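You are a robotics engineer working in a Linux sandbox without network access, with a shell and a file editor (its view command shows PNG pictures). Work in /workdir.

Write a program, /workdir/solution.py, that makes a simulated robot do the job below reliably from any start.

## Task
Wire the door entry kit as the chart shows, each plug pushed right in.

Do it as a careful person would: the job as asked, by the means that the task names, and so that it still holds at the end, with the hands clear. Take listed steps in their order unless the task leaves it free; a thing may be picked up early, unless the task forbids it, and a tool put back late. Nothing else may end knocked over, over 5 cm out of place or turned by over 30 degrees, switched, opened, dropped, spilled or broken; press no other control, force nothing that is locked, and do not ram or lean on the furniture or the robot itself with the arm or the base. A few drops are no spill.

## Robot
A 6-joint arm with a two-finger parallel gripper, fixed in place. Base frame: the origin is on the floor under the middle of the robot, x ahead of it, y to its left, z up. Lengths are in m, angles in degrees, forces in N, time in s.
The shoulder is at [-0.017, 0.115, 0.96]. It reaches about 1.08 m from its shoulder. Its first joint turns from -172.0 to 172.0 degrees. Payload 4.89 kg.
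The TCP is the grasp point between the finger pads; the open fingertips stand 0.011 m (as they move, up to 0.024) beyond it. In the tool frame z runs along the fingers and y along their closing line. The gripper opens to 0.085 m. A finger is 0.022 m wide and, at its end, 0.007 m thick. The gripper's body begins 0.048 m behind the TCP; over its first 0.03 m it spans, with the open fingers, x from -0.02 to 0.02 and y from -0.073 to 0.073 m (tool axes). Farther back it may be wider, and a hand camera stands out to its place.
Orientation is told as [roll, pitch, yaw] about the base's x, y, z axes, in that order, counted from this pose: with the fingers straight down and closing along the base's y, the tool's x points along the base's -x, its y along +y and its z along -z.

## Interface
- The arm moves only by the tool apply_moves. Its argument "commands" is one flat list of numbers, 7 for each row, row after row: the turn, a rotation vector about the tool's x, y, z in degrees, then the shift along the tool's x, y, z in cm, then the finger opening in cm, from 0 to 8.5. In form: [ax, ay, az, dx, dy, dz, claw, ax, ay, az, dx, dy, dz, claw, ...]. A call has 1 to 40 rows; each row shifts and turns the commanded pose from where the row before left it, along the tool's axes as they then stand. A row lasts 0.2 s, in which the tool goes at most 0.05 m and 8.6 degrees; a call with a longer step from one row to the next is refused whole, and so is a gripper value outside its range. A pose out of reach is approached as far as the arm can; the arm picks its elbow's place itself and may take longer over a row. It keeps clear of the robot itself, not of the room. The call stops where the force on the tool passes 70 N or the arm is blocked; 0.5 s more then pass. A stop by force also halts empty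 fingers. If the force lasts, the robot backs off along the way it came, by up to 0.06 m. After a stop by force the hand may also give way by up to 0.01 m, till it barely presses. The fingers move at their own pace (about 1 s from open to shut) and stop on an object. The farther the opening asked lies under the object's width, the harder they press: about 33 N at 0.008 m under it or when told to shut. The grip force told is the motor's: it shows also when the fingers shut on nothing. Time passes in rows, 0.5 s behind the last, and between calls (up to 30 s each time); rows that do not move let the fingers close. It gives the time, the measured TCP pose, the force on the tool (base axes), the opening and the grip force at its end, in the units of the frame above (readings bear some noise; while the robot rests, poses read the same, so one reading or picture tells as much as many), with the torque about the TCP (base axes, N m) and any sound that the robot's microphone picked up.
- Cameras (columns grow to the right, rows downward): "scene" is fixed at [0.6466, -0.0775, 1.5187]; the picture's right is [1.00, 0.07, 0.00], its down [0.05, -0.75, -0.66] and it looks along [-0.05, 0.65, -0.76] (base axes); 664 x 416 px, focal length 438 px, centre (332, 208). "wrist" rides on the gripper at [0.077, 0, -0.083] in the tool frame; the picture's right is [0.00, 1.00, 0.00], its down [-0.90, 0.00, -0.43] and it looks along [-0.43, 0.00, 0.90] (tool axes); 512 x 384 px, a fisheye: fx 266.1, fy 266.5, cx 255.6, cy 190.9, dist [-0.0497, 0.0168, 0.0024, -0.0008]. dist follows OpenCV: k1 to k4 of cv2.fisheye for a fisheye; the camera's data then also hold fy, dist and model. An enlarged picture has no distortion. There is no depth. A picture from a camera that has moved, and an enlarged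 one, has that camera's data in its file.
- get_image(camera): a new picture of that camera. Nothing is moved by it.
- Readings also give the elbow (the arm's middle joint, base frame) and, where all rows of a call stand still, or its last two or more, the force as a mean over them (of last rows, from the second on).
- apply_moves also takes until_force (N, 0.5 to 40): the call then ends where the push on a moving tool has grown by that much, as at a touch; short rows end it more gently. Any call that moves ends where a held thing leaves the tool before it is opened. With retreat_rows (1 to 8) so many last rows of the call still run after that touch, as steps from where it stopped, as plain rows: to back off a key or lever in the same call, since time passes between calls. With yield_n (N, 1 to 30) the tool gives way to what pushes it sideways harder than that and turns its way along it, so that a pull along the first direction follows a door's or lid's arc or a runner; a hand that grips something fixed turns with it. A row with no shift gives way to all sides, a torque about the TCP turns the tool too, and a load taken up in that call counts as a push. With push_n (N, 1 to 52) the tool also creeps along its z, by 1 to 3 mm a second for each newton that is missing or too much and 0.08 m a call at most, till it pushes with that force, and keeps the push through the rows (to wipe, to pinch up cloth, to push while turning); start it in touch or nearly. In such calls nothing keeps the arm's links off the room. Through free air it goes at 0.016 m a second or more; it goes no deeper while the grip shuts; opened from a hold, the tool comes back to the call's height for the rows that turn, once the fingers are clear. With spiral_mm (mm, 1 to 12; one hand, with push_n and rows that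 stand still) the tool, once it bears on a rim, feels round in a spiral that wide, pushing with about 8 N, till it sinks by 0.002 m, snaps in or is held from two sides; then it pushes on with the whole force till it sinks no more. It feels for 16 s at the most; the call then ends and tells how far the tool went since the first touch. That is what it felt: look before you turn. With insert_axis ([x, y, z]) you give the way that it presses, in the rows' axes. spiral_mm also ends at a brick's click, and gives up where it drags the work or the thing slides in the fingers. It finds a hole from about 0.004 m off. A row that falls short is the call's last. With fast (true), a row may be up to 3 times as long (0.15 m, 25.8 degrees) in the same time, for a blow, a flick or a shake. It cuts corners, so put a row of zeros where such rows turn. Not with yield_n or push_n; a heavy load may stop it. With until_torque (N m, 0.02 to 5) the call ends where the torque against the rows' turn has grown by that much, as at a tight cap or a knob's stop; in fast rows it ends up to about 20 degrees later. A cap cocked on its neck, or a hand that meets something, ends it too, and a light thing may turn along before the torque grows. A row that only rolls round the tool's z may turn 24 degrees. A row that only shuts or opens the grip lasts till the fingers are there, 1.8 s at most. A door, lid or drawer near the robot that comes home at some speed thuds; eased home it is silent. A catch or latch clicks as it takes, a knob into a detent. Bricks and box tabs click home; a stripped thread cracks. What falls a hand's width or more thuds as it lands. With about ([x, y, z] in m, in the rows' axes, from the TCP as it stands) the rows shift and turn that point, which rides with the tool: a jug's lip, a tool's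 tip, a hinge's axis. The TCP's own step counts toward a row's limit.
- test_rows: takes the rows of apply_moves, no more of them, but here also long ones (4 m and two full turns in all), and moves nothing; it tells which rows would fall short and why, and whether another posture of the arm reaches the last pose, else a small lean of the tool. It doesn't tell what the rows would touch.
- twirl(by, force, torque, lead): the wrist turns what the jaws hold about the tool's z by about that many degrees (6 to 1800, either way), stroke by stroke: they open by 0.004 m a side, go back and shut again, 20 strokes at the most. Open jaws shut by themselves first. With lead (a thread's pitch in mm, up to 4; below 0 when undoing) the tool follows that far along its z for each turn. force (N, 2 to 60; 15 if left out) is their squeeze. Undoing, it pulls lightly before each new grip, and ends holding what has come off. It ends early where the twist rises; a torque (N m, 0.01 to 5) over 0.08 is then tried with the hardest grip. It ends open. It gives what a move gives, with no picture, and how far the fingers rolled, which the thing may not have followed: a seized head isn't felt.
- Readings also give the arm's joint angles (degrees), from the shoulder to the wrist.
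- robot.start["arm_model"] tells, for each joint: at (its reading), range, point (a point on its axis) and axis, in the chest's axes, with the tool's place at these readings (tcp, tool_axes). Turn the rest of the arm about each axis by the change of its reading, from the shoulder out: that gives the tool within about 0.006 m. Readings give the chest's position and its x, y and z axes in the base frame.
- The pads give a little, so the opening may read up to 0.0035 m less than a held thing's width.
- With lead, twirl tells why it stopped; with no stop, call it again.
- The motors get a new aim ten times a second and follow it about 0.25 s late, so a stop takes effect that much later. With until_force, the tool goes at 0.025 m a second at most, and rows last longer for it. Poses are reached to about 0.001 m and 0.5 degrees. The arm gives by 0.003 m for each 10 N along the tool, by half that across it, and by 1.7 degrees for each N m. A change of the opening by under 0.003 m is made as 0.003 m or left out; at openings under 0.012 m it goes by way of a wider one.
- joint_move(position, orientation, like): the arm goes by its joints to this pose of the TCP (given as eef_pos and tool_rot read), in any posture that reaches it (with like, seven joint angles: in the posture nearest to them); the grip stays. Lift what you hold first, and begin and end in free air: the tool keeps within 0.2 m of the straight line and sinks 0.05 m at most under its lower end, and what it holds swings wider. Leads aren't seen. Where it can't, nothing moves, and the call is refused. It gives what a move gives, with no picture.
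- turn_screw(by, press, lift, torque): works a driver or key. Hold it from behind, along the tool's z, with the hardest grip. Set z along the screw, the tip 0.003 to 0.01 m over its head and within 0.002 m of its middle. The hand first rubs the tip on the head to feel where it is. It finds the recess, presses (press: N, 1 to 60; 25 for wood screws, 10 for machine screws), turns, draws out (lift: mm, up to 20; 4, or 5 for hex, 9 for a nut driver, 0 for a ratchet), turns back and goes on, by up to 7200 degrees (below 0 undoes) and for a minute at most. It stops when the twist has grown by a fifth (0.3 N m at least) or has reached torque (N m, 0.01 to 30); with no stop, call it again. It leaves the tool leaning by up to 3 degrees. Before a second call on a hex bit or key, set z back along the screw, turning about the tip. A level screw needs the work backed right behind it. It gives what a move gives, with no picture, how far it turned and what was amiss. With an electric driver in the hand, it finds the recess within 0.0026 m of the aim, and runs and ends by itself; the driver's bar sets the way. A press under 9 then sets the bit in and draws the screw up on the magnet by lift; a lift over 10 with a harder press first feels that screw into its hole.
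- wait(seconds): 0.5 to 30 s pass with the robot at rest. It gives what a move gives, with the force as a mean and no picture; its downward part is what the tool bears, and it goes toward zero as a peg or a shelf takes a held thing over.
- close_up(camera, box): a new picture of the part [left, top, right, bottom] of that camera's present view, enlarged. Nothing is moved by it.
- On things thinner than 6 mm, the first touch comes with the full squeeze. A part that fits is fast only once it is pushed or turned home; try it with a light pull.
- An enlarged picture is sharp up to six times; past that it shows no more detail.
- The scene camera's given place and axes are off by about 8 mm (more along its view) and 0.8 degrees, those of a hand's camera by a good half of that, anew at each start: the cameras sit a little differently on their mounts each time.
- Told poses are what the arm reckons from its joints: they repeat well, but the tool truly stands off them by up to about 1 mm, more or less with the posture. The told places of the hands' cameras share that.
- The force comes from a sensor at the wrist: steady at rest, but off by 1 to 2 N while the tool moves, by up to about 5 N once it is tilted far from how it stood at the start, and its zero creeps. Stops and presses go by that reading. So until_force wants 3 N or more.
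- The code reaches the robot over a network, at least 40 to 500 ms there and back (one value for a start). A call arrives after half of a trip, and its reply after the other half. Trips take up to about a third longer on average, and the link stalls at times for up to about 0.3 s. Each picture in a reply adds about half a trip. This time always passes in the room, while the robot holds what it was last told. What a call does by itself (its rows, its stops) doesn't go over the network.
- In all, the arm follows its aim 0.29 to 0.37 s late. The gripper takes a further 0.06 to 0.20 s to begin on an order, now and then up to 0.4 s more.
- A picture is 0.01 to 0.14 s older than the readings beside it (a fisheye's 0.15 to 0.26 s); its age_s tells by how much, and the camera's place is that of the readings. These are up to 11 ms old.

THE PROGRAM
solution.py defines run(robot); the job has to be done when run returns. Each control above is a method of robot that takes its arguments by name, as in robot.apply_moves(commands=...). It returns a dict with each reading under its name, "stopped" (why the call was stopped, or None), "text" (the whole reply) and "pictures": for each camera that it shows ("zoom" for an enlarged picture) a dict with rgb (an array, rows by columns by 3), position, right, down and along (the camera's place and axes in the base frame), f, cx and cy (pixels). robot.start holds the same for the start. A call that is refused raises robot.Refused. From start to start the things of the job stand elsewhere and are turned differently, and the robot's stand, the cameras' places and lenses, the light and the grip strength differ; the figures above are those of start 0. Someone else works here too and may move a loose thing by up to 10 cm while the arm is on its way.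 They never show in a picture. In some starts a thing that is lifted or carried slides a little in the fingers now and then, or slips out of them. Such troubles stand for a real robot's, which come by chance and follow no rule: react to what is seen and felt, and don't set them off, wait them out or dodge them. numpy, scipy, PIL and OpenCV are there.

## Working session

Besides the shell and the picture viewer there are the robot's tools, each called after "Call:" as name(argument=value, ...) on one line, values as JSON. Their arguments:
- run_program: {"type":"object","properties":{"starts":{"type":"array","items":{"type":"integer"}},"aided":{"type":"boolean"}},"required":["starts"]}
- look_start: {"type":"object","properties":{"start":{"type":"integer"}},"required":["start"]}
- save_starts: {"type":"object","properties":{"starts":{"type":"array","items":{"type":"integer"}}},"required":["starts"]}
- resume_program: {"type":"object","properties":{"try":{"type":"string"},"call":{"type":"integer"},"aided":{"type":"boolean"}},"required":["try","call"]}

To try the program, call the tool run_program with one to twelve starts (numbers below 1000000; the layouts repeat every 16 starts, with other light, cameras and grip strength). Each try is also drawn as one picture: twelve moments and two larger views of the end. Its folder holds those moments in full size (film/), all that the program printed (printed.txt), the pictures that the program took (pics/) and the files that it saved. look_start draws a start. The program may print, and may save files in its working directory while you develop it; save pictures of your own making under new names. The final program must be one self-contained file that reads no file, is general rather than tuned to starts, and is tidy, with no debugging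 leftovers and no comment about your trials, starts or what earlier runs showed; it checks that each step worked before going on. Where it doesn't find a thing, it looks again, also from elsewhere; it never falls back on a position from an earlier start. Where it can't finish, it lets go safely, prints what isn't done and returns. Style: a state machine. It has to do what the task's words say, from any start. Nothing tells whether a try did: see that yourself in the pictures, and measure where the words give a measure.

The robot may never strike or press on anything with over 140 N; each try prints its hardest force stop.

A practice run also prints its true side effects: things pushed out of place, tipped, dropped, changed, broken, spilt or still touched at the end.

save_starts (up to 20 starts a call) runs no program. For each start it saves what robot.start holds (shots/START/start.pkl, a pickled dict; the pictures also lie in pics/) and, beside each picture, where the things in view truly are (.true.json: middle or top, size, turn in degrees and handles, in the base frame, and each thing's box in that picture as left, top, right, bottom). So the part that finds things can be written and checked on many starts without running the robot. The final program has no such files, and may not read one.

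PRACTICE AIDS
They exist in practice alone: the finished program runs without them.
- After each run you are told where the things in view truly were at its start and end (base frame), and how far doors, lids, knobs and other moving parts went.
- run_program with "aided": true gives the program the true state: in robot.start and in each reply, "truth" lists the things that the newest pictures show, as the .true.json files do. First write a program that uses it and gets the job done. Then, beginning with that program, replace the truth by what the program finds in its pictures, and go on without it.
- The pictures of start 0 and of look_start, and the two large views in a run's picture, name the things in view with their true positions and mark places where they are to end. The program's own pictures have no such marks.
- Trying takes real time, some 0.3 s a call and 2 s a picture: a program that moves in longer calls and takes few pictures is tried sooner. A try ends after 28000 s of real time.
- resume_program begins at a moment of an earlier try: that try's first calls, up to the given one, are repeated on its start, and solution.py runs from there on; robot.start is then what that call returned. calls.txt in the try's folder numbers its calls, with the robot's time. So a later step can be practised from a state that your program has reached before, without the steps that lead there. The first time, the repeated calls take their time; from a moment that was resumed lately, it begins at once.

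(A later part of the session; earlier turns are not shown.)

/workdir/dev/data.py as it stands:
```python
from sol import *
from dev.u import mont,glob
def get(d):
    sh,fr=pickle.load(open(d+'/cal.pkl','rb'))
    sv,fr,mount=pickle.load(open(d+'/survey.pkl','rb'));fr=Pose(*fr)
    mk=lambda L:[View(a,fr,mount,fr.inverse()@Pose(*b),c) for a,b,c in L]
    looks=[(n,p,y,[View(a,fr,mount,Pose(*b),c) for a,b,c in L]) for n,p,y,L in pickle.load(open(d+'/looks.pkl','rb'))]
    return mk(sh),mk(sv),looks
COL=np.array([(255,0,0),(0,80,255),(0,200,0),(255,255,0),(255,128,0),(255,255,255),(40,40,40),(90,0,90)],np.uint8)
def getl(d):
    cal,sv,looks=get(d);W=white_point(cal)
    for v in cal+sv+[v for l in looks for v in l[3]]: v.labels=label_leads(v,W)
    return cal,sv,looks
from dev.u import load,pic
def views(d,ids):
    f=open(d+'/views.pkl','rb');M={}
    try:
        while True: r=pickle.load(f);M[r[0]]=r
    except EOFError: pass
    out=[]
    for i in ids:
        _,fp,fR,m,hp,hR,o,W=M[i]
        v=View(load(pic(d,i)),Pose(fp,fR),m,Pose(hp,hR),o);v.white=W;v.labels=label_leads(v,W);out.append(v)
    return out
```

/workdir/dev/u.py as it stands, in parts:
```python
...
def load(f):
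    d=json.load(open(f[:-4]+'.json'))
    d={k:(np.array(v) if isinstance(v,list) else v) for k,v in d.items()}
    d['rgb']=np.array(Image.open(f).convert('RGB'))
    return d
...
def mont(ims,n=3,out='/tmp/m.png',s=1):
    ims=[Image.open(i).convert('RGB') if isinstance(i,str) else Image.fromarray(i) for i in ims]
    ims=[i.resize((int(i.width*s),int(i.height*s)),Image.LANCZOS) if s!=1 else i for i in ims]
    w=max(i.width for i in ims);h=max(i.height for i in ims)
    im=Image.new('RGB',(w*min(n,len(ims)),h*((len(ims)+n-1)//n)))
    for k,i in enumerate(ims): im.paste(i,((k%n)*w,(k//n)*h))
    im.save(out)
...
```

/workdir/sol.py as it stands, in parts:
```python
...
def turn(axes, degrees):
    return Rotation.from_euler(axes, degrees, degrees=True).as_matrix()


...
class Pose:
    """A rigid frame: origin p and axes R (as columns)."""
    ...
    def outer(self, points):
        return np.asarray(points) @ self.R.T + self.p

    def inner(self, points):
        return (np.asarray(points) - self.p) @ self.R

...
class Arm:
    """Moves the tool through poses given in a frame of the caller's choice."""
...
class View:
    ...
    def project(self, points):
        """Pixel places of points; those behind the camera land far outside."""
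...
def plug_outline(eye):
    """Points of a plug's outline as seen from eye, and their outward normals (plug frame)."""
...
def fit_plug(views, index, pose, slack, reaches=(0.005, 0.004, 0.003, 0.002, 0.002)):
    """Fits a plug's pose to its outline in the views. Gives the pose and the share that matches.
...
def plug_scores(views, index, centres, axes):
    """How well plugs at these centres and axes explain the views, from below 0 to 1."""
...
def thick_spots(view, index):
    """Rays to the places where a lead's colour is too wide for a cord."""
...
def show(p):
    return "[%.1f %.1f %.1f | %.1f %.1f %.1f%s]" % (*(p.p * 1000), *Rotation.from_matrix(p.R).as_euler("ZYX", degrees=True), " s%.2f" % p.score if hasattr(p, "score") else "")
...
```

```bash
cd /workdir && cat runs/009_start0/log.txt | sed 's/np.True_/T/g; s/np.False_/F/g' | awk 'NR<24{print;next}{sub(/\[[-0-9.]+, .*/,"");print}' | cut -c1-230
```

```text
[-299.5 -24.2 53.1 | -89.9 -0.2 -179.9] err [ 0.  -0.5 -0.3] [0. 0. 0.] [-0.  -0.5  0.4] [58.5, 78.8, 0.0, 12.4, 91.0, 90.1, 13.4] 234.8 [] [T, T, T, T, F]
[-299.5 -20.2 53.1 | -89.9 -0.2 -179.9] err [ 0.1 -1.3 -0.1] [-0.1  0.1  0.1] [-1.4 -3.7 -0.6] [58.4, 81.8, 0.0, 6.1, 87.6, 90.0, 13.2] 236.5 [] [T, T, T, T, F]
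[-299.5 -16.2 53.1 | -89.9 -0.2 -179.9] err [-0.1 -2.5 -0.5] [ 0.1  0.3 -0.2] [-2.6 -3.7 -0. ] [58.3, 84.2, 0.0, 1.2, 85.4, 89.8, 13.4] 238.2 [] [T, T, T, T, F]
STOP None [-0.0001 -0.0049 -0.0004] [-3.2 -3.9 -1. ] []
[-299.5 -13.2 53.1 | -89.9 -0.2 -179.9] err [-0.1 -4.9 -0.4] [ 0.3  0.1 -0.1] [-3.2 -3.9 -1. ] [58.4, 84.2, 0.0, 1.2, 85.6, 90.0, 13.4] 239.2 [] [T, T, T, T, F]
STOP None [ 0.0004 -0.0063 -0.0008] [-2.8 -3.8  0.4] []
[-299.5 -10.2 53.1 | -89.9 -0.2 -179.9] err [ 0.4 -6.3 -0.8] [0.5 0.6 0. ] [-2.8 -3.8  0.4] [58.2, 84.3, 0.0, 1.2, 85.9, 89.5, 13.1] 240.7 [] [T, T, T, T, F]
STOP None [ 0.0011 -0.0036 -0.0003] [-0.2 -0.4  0.1] []
[-299.5 -17.2 53.1 | -89.9 -0.2 -179.9] err [ 1.1 -3.6 -0.3] [0.7 0.5 0. ] [-0.2 -0.4  0.1] [58.3, 78.8, 0.0, 12.6, 92.0, 89.7, 13.2] 242.6 [] [T, T, T, T, F]
clock: 242.6
eef_pos: [0.4237, 0.8463, 0.7922]
tool_rot: [0.4, -0.5, 45.1]
ft_force: [-0.3, -0.2, 0.4]
mean force: [-0.38, -0.12, 0.14]
moment: [0.0, -0.06, -0.01]
gripper_width: 0.0139
gripper_force: 3.0
joint angles: [58.3, 78.8, 0.0, 12.6, 92.0, 89.7, 13.2]
elbow: [0.2729, 0.3581, 1.0429]
joints allow a turn about the tool's z of: [160.0, -180.0]
chest position: [-0.0, 0.0001, 0.9599]
chest axes: [[1.0, 0.0, 0.0], [0.0, 1.0, 0.0], [0.0, 0.0, 1.0]]
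STOP None [ 0.001  -0.0035 -0.0004] [-0.1 -0.6  0. ] []
[-298.5 -20.8 92.7 | -89.9 0.1 180.0] err [ 0.1 -0.8  0.6] [0.3 0.1 0. ] [-0.1 -0.6  0.2] 
STOP None [ 0.001  -0.0027 -0.0072] [-0.4 -0.2  0. ] []
[-298.5 -20.8 122.7 | -89.9 0.1 180.0] err [ 1.  -2.7 -7.2] [0.6 0.2 0. ] [-0.4 -0.2  0. ] 
x -0.3
STOP None [ 0.0007 -0.0032 -0.0077] [ 0.1 -0.2  0. ] []
[-300.0 -50.0 170.0 | -89.9 0.1 180.0] err [ 0.7 -3.2 -7.7] [0.6 0.2 0. ] [ 0.1 -0.2  0. ] 
STOP None [ 0.0013 -0.0026 -0.0082] [-0.5 -0.9  0.6] []
[-300.0 -26.0 130.0 | -89.9 0.1 180.0] err [ 1.3 -2.6 -8.2] [ 0.5  0.2 -0.1] [-0.5 -0.9  0.6] 
STOP None [ 0.0012 -0.0027 -0.008 ] [-0.5 -0.9  0.7] []
[-300.0 -26.0 130.0 | -89.9 0.1 180.0] err [ 1.2 -2.7 -8. ] [0.5 0.2 0. ] [-0.5 -0.9  0.7] 
STOP None [ 0.0012 -0.0027 -0.0081] [-0.5 -0.9  0.7] []
[-300.0 -26.0 130.0 | -89.9 0.1 180.0] err [ 1.2 -2.7 -8.1] [0.5 0.2 0. ] [-0.5 -0.9  0.7] 
STOP None [ 0.0021 -0.0041 -0.0077] [ 0.1 -0.7 -0.1] []
[-301.2 -21.3 138.1 | -89.9 0.1 180.0] err [ 2.1 -4.1 -7.7] [0.8 0.3 0. ] [ 0.1 -0.7 -0.1] 
   net [ 0.9 -1.4  0.4]
STOP None [ 0.003  -0.0074 -0.0072] [ 0.3 -0.4 -0.2] []
[-302.1 -17.9 137.7 | -89.9 0.1 180.0] err [ 3.  -7.4 -7.2] [0.9 0.3 0. ] [ 0.3 -0.4 -0.2] 
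   net [ 0.9 -3.4  0.5]
STOP None [ 0.0034 -0.0126 -0.0077] [-0.2 -0.6  0. ] []
[-303.0 -12.6 137.2 | -89.9 0.1 180.0] err [  3.4 -12.6  -7.7] [0.9 0.3 0. ] [-0.2 -0.6  0. ] 
   net [ 0.4 -5.2 -0.5]
STOP None [ 0.0042 -0.0173 -0.008 ] [-0.3 -0.8 -0.1] []
[-303.4 -5.4 137.7 | -89.9 0.1 180.0] err [  4.2 -17.3  -8. ] [ 1.2   0.7  -0.09] [-0.3 -0.8 -0.1] 
   net [ 0.8 -4.8 -0.3]
STOP None [ 0.0057 -0.0234 -0.0086] [-0.4 -0.8 -0.1] []
[-304.2 1.3 138.0 | -89.9 0.1 180.0] err [  5.7 -23.4  -8.6] [ 1.3   0.7  -0.09] [-0.4 -0.8 -0.1] 
   net [ 1.5 -6.1 -0.6]
STOP None [ 0.0064 -0.025  -0.0086] [-0.  -1.   0.1] []
[-304.2 4.3 138.0 | -89.9 0.1 180.0] err [  6.4 -25.   -8.6] [ 1.6   0.8  -0.09] [-0.  -1.   0.1] 
   open [ 2.2 -7.7 -0.6]
STOP None [ 0.0063 -0.0281 -0.0085] [-0.  -1.3 -0.1] []
[-304.2 7.3 138.0 | -89.9 0.1 180.0] err [  6.3 -28.1  -8.5] [ 1.6   0.8  -0.09] [-0.  -1.3 -0.1] 
   open [  2.1 -10.8  -0.5]
STOP None [ 0.0073 -0.0297 -0.0083] [-0.7 -1.1  0.5] []
[-304.2 10.3 138.0 | -89.9 0.1 180.0] err [  7.3 -29.7  -8.3] [ 1.8   0.9  -0.08] [-0.7 -1.1  0.5] 
   open [  3.1 -12.4  -0.3]
x -0.018
STOP None [ 0.0064 -0.0288 -0.014 ] [-0.6 -0.4 -0.2] []
[-18.0 -50.0 170.0 | -89.9 0.1 180.0] err [  6.4 -28.8 -14. ] [1.7  0.9  0.01] [-0.6 -0.4 -0.2] 
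STOP None [ 0.0063 -0.0275 -0.0135] [ 0.1 -0.9  0.3] []
[-18.0 -26.0 130.0 | -89.9 0.1 180.0] err [  6.3 -27.5 -13.5] [1.7  0.9  0.01] [ 0.1 -0.9  0.3] 
STOP None [ 0.0064 -0.0276 -0.0134] [-0.1 -0.7  0.3] []
[-18.0 -26.0 130.0 | -89.9 0.1 180.0] err [  6.4 -27.6 -13.4] [ 1.7   0.9  -0.09] [-0.1 -0.7  0.3] 
STOP None [ 0.0064 -0.0276 -0.0135] [-0.1 -0.8  0.3] []
[-18.0 -26.0 130.0 | -89.9 0.1 180.0] err [  6.4 -27.6 -13.5] [ 1.7   0.9  -0.09] [-0.1 -0.8  0.3] 
STOP None [ 0.0063 -0.0283 -0.0122] [-0.3 -0.8  0.2] []
[-24.4 3.6 143.5 | -89.9 0.1 180.0] err [  6.3 -28.3 -12.2] [ 1.7   0.9  -0.09] [-0.3 -0.8  0.2] 
   net [-0.1 -0.7  1.3]
STOP None [ 0.0065 -0.0275 -0.0124] [-0.4 -1.   0.1] []
[-24.3 6.3 142.2 | -89.9 0.1 180.0] err [  6.5 -27.5 -12.4] [ 1.7   0.9  -0.09] [-0.4 -1.   0.1] 
   net [ 0.2  0.8 -0.2]
STOP None [ 0.0067 -0.0274 -0.013 ] [-0.  -1.   0.4] []
[-24.5 7.5 142.4 | -89.9 0.1 180.0] err [  6.7 -27.4 -13. ] [1.7  0.9  0.01] [-0.  -1.   0.4] 
   net [ 0.2  0.1 -0.6]
STOP None [ 0.0065 -0.028  -0.0125] [-0.4 -0.6  0.3] []
[-24.7 9.4 143.0 | -89.9 0.1 180.0] err [  6.5 -28.  -12.5] [ 1.7   0.9  -0.09] [-0.4 -0.6  0.3] 
   net [-0.2 -0.6  0.5]
STOP None [ 0.0063 -0.0278 -0.0122] [-0.6 -0.9  0.1] []
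[-24.5 12.0 142.5 | -89.9 0.1 180.0] err [  6.3 -27.8 -12.2] [1.7  0.9  0.01] [-0.6 -0.9  0.1] 
   net [-0.2  0.2  0.3]
STOP None [ 0.0069 -0.0284 -0.012 ] [-0.4 -1.1  0.2] []
[-24.5 15.0 142.5 | -89.9 0.1 180.0] err [  6.9 -28.4 -12. ] [ 1.7   0.9  -0.09] [-0.4 -1.1  0.2] 
   open [ 0.4 -0.4  0.5]
STOP None [ 0.0064 -0.0285 -0.012 ] [-0.1 -0.9  0.5] []
[-24.5 18.0 142.5 | -89.9 0.1 180.0] err [  6.4 -28.5 -12. ] [ 1.7   0.9  -0.09] [-0.1 -0.9  0.5] 
   open [-0.1 -0.5  0.5]
STOP None [ 0.0069 -0.0279 -0.0116] [-0.2 -1.3  0. ] []
[-24.5 21.0 142.5 | -89.9 0.1 180.0] err [  6.9 -27.9 -11.6] [1.7  0.9  0.01] [-0.2 -1.3  0. ] 
   open [0.4 0.1 0.9]
x 0.228
STOP None [ 0.0065 -0.0296 -0.0166] [-0.7 -0.7  0.4] []
[228.0 -50.0 170.0 | -89.9 0.1 180.0] err [  6.5 -29.6 -16.6] [ 1.7   0.9  -0.09] [-0.7 -0.7  0.4] 
STOP None [ 0.006  -0.0284 -0.0159] [-0.1 -1.   1. ] []
[228.0 -26.0 130.0 | -89.9 0.1 180.0] err [  6.  -28.4 -15.9] [1.7  0.9  0.01] [-0.1 -1.   1. ] 
STOP None [ 0.006  -0.0285 -0.0158] [-0.1 -1.   1.1] []
[228.0 -26.0 130.0 | -89.9 0.1 180.0] err [  6.  -28.5 -15.8] [ 1.7   0.9  -0.09] [-0.1 -1.   1.1] 
STOP None [ 0.006  -0.0285 -0.0159] [-0.1 -1.   1.1] []
[228.0 -26.0 130.0 | -89.9 0.1 180.0] err [  6.  -28.5 -15.9] [ 1.7   0.9  -0.09] [-0.1 -1.   1.1] 
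STOP None [ 0.0058 -0.0286 -0.0153] [-0.3 -0.3  0.3] []
[222.0 4.5 145.9 | -89.9 0.1 180.0] err [  5.8 -28.6 -15.3] [1.7  0.9  0.01] [-0.3 -0.3  0.3] 
   net [-0.2 -0.   0.6]
STOP None [ 0.0064 -0.0286 -0.0147] [-0.6 -0.5  0.2] []
[222.2 6.6 145.3 | -89.9 0.1 180.0] err [  6.4 -28.6 -14.7] [ 1.7   0.9  -0.09] [-0.6 -0.5  0.2] 
   net [ 0.6 -0.1  0.6]
STOP None [ 0.0061 -0.0283 -0.0151] [-0.3 -1.1  0. ] []
[221.6 8.6 144.7 | -89.9 0.1 180.0] err [  6.1 -28.3 -15.1] [ 1.7   0.9  -0.09] [-0.3 -1.1  0. ] 
   net [-0.2  0.3 -0.4]
STOP None [ 0.0057 -0.0287 -0.0147] [-0.2 -1.1  0.3] []
[221.9 10.3 145.1 | -89.9 0.1 180.0] err [  5.7 -28.7 -14.7] [ 1.7   0.9  -0.09] [-0.2 -1.1  0.3] 
   net [-0.5 -0.5  0.4]
STOP None [ 0.006  -0.0288 -0.0152] [ 0.2 -0.8  0.3] []
[222.3 12.7 144.7 | -89.9 0.1 180.0] err [  6.  -28.8 -15.2] [ 1.7   0.9  -0.09] [ 0.2 -0.8  0.3] 
   net [ 0.3 -0.1 -0.5]
STOP None [ 0.0062 -0.0287 -0.0149] [-0.2 -0.6 -0.2] []
[222.3 15.7 144.7 | -89.9 0.1 180.0] err [  6.2 -28.7 -14.9] [1.7  0.9  0.01] [-0.2 -0.6 -0.2] 
   open [ 0.5  0.1 -0.2]
STOP None [ 0.0057 -0.0289 -0.0146] [ 0.2 -0.8  0. ] []
[222.3 18.7 144.7 | -89.9 0.1 180.0] err [  5.7 -28.9 -14.6] [ 1.7   0.9  -0.09] [ 0.2 -0.8  0. ] 
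   open [ 0.  -0.2  0.1]
STOP None [ 0.0059 -0.0282 -0.0148] [-0.4 -0.4  0.6] []
[222.3 21.7 144.7 | -89.9 0.1 180.0] err [  5.9 -28.2 -14.8] [ 1.7   0.9  -0.09] [-0.4 -0.4  0.6] 
   open [ 0.3  0.6 -0.1]
x 0.05
STOP None [ 0.0068 -0.0284 -0.0151] [ 0.1 -0.3 -0.2] []
[50.0 -50.0 170.0 | -89.9 0.1 180.0] err [  6.8 -28.4 -15.1] [1.7  0.9  0.01] [ 0.1 -0.3 -0.2] 
STOP None [ 0.0064 -0.0268 -0.0143] [ 0.1 -0.3  0.9] []
[50.0 -26.0 130.0 | -89.9 0.1 180.0] err [  6.4 -26.8 -14.3] [1.7  0.9  0.01] [ 0.1 -0.3  0.9] 
STOP None [ 0.0065 -0.0268 -0.0141] [ 0.2 -0.3  0.6] []
[50.0 -26.0 130.0 | -89.9 0.1 180.0] err [  6.5 -26.8 -14.1] [ 1.7   0.9  -0.09] [ 0.2 -0.3  0.6] 
STOP None [ 0.0065 -0.0268 -0.0141] [ 0.2 -0.3  0.6] []
[50.0 -26.0 130.0 | -89.9 0.1 180.0] err [  6.5 -26.8 -14.1] [ 1.7   0.9  -0.09] [ 0.2 -0.3  0.6] 
STOP None [ 0.0062 -0.0282 -0.0131] [ 0.2 -0.5 -0.1] []
[43.5 2.8 144.1 | -89.9 0.1 180.0] err [  6.2 -28.2 -13.1] [1.7  0.9  0.01] [ 0.2 -0.5 -0.1] 
   net [-0.3 -1.4  1. ]
STOP None [ 0.0065 -0.0278 -0.0128] [-0.1 -0.9  0.2] []
[43.8 6.2 143.1 | -89.9 0.1 180.0] err [  6.5 -27.8 -12.8] [1.7  0.9  0.01] [-0.1 -0.9  0.2] 
   net [0.3 0.4 0.3]
STOP None [ 0.0064 -0.0278 -0.0125] [-0.2 -0.8  0.1] []
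[43.5 7.8 142.8 | -89.9 0.1 180.0] err [  6.4 -27.8 -12.5] [1.7  0.9  0.01] [-0.2 -0.8  0.1] 
   net [-0.  -0.   0.3]
STOP None [ 0.0064 -0.027  -0.013 ] [-0.1 -1.1  0.3] []
[43.6 9.8 142.5 | -89.9 0.1 180.0] err [  6.4 -27.  -13. ] [1.7  0.9  0.01] [-0.1 -1.1  0.3] 
   net [-0.   0.8 -0.5]
STOP None [ 0.0065 -0.027  -0.0127] [ 0.1 -0.6  0.2] []
[43.6 11.0 143.0 | -89.9 0.1 180.0] err [  6.5 -27.  -12.7] [1.7  0.9  0.01] [ 0.1 -0.6  0.2] 
   net [0.1 0.  0.3]
STOP None [ 0.006  -0.0271 -0.0124] [-0.1 -0.7  0.3] []
[43.6 14.0 143.0 | -89.9 0.1 180.0] err [  6.  -27.1 -12.4] [1.7  0.9  0.01] [-0.1 -0.7  0.3] 
   open [-0.4 -0.1  0.6]
STOP None [ 0.006  -0.0273 -0.0122] [-0.1 -0.7  0.4] []
[43.6 17.0 143.0 | -89.9 0.1 180.0] err [  6.  -27.3 -12.2] [ 1.7   0.9  -0.09] [-0.1 -0.7  0.4] 
   open [-0.4 -0.3  0.8]
STOP None [ 0.0068 -0.027  -0.0131] [-0.5 -0.6  0.3] []
[43.6 20.0 143.0 | -89.9 0.1 180.0] err [  6.8 -27.  -13.1] [ 1.7   0.9  -0.09] [-0.5 -0.6  0.3] 
   open [ 0.3  0.1 -0.1]
```

```bash
cd /workdir && python3 - <<'E'
from dev.data import *
st=pickle.load(open('shots/0/start.pkl','rb'))
m=st['arm_model'];print(m['at'],m['range'])
class R: start=st
a=Arm(R);print(a.root,a.span,a.side_offset,a.wrist_link,a.hand_link)
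P=np.array(m['point']);A=np.array(m['axis'])
def fk(q):
    pts=np.vstack([P,m['tcp']]);ax=A.copy()
    for i in range(7):
        Rm=Rotation.from_rotvec(ax[i]*np.radians(q[i]-m['at'][i]))
        pts[i+1:]=Rm.apply(pts[i+1:]-pts[i])+pts[i];ax[i+1:]=Rm.apply(ax[i+1:]) if i<6 else ax[i+1:]
    return pts+st['chest position']
pts=fk([58.3, 78.8, 0.0, 12.6, 92.0, 89.7, 13.2]);print(pts.round(4))
L=np.diff(np.vstack([P,m['tcp']]),axis=0);print(L@A[1],np.linalg.norm(np.cross(L,A[1]),axis=1))
E
```

```text
[33.7, 6.73, 0.0, 101.08, 107.71, 89.99, 33.69] [[-170.0, 170.0], [-95.0, 112.0], [0.0, 0.0], [2.0, 164.0], [-66.0, 273.0], [-170.0, 170.0], [-175.0, 175.0]]
[0.06   0.0001 0.9599] 0.8169107135191791 0.13396354 0.14141499213308328 0.1420001760562288
[[ 0.06    0.0001  0.9599]
 [-0.0574  0.0726  0.9599]
 [-0.0574  0.0726  0.9599]
 [ 0.2731  0.3585  1.0424]
 [ 0.479   0.6918  1.0328]
 [ 0.371   0.7586  1.0328]
 [ 0.4236  0.8449  0.9338]
 [ 0.4237  0.8466  0.7918]]
[ 0.13800746  0.         -0.13100305 -0.00003766  0.12699679  0.00003056  0.00002779] [0.00002102 0.         0.42503215 0.39187857 0.00008717 0.14141298 0.14199816]
```

```bash
cd /workdir && cat >> dev/data.py <<'E'
def over(v,poses=()):
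    im=(0.55*v.rgb+0.45*COL[v.labels]).astype(np.uint8)
    for p in poses:
        pts,_=plug_outline(p.inner(v.camera.p))
        for u in v.project(p.outer(pts)): cv2.circle(im,(int(u[0]),int(u[1])),1,(0,255,255),-1)
    return im
E
python3 - <<'E'
from dev.data import *
V=views('runs/008_start13',[20,21,32,33])+views('runs/008_start0',[32,33,87,95])
mont([over(v) for v in V],4,s=0.7)
E
```

```text
(no output)
```

View /tmp/m.png

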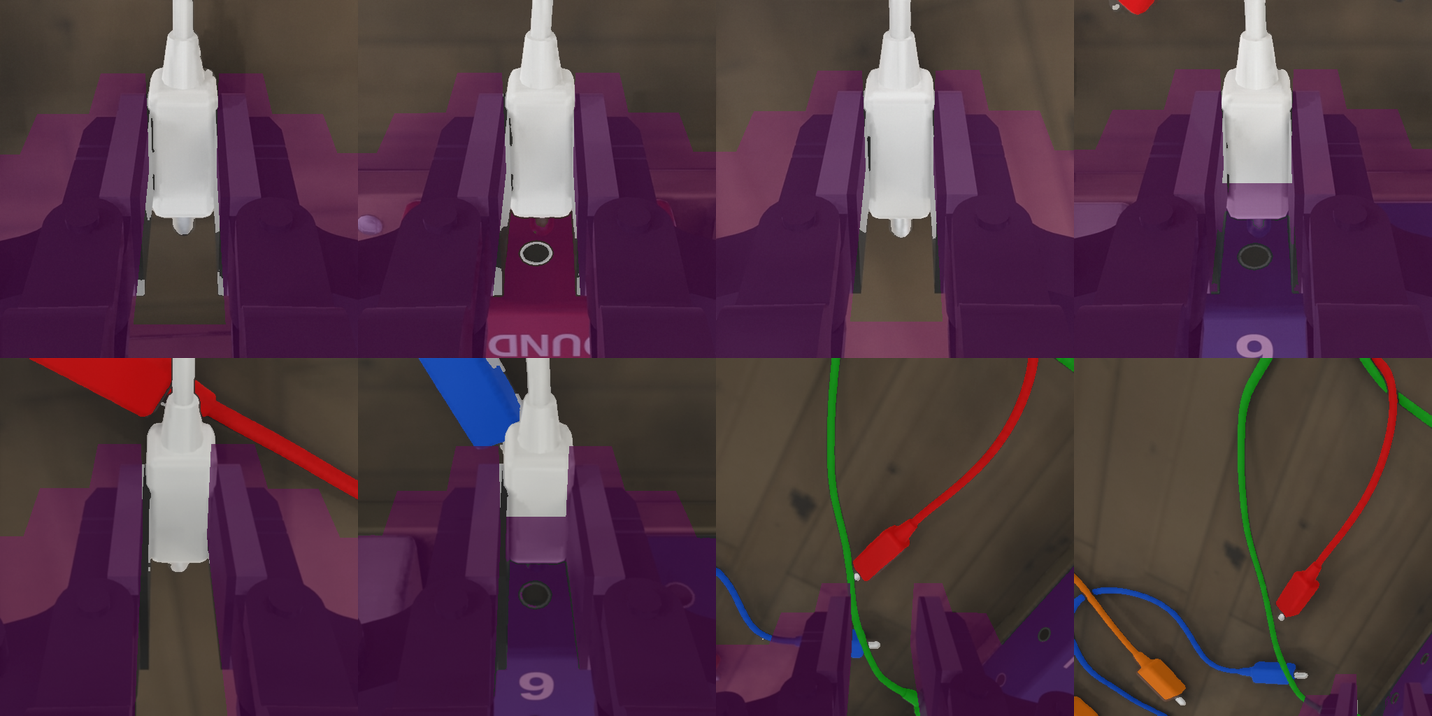

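```bash
cd /workdir && python3 -c "
from dev.u import *
a='runs/008_start0'
mont([pic(a,i) for i in (79,88,97,98)],4,s=0.7)"
```

```text
(no output)
```

View /tmp/m.png

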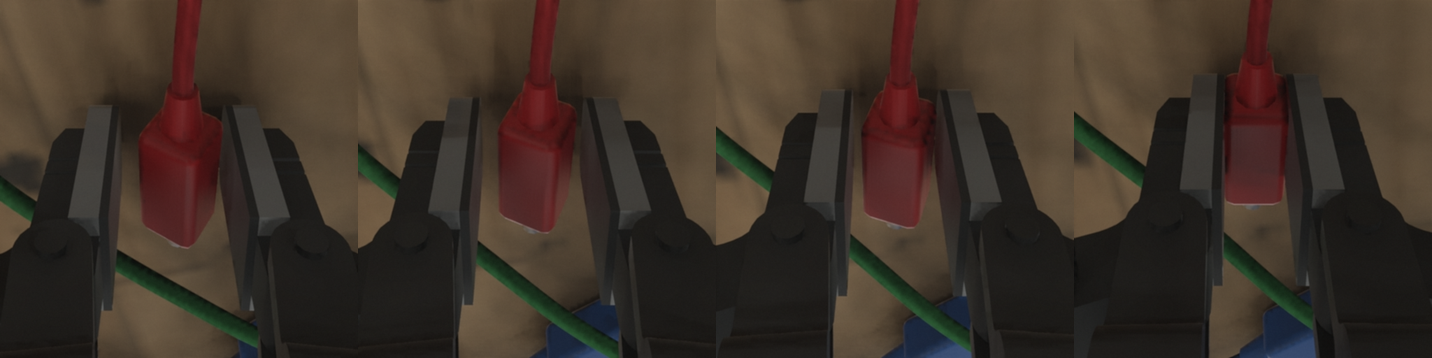

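```bash
cd /workdir && python3 - <<'E'
from dev.data import *
V=views('runs/008_start13',[186,187,188,189,190])
ims=[]
P=np.array([.2006,-.1196,.007])
for v in V[2:]:
    u=v.project(P).astype(int)
    for im in (v.rgb,COL[v.labels]): ims.append(np.ascontiguousarray(im[u[1]-40:u[1]+40,u[0]-40:u[0]+40]))
mont(ims,6,s=3)
axes=turn('z',np.arange(0,360,10.)[:,None])
s=plug_scores(V[2:],3,np.tile(P,(36,1)),axes);print(s.round(2))
p,m=fit_plug(V[2:],3,Pose(P,axes[s.argmax()]),[0.005, 0.005, 0.004, 12, 10, 15]);print(show(p),m,plug_scores(V[2:],3,p.p,p.R))
print([len(thick_spots(v,3)) for v in V])
E
```

```text
[-0.27 -0.17 -0.03 -0.03 -0.19 -0.2  -0.16 -0.41 -0.43 -0.52 -0.52 -0.58 -0.61 -0.54 -0.51 -0.43 -0.4  -0.35 -0.23 -0.12 -0.11 -0.16 -0.12 -0.24 -0.24 -0.45 -0.38 -0.5  -0.52 -0.58 -0.61 -0.54 -0.51
 -0.43 -0.4  -0.35]
[202.1 -120.3 8.1 | 27.5 -1.1 6.1] 0.36904761904761907 -0.03472222222222219
[0, 0, 2, 0, 0]
```

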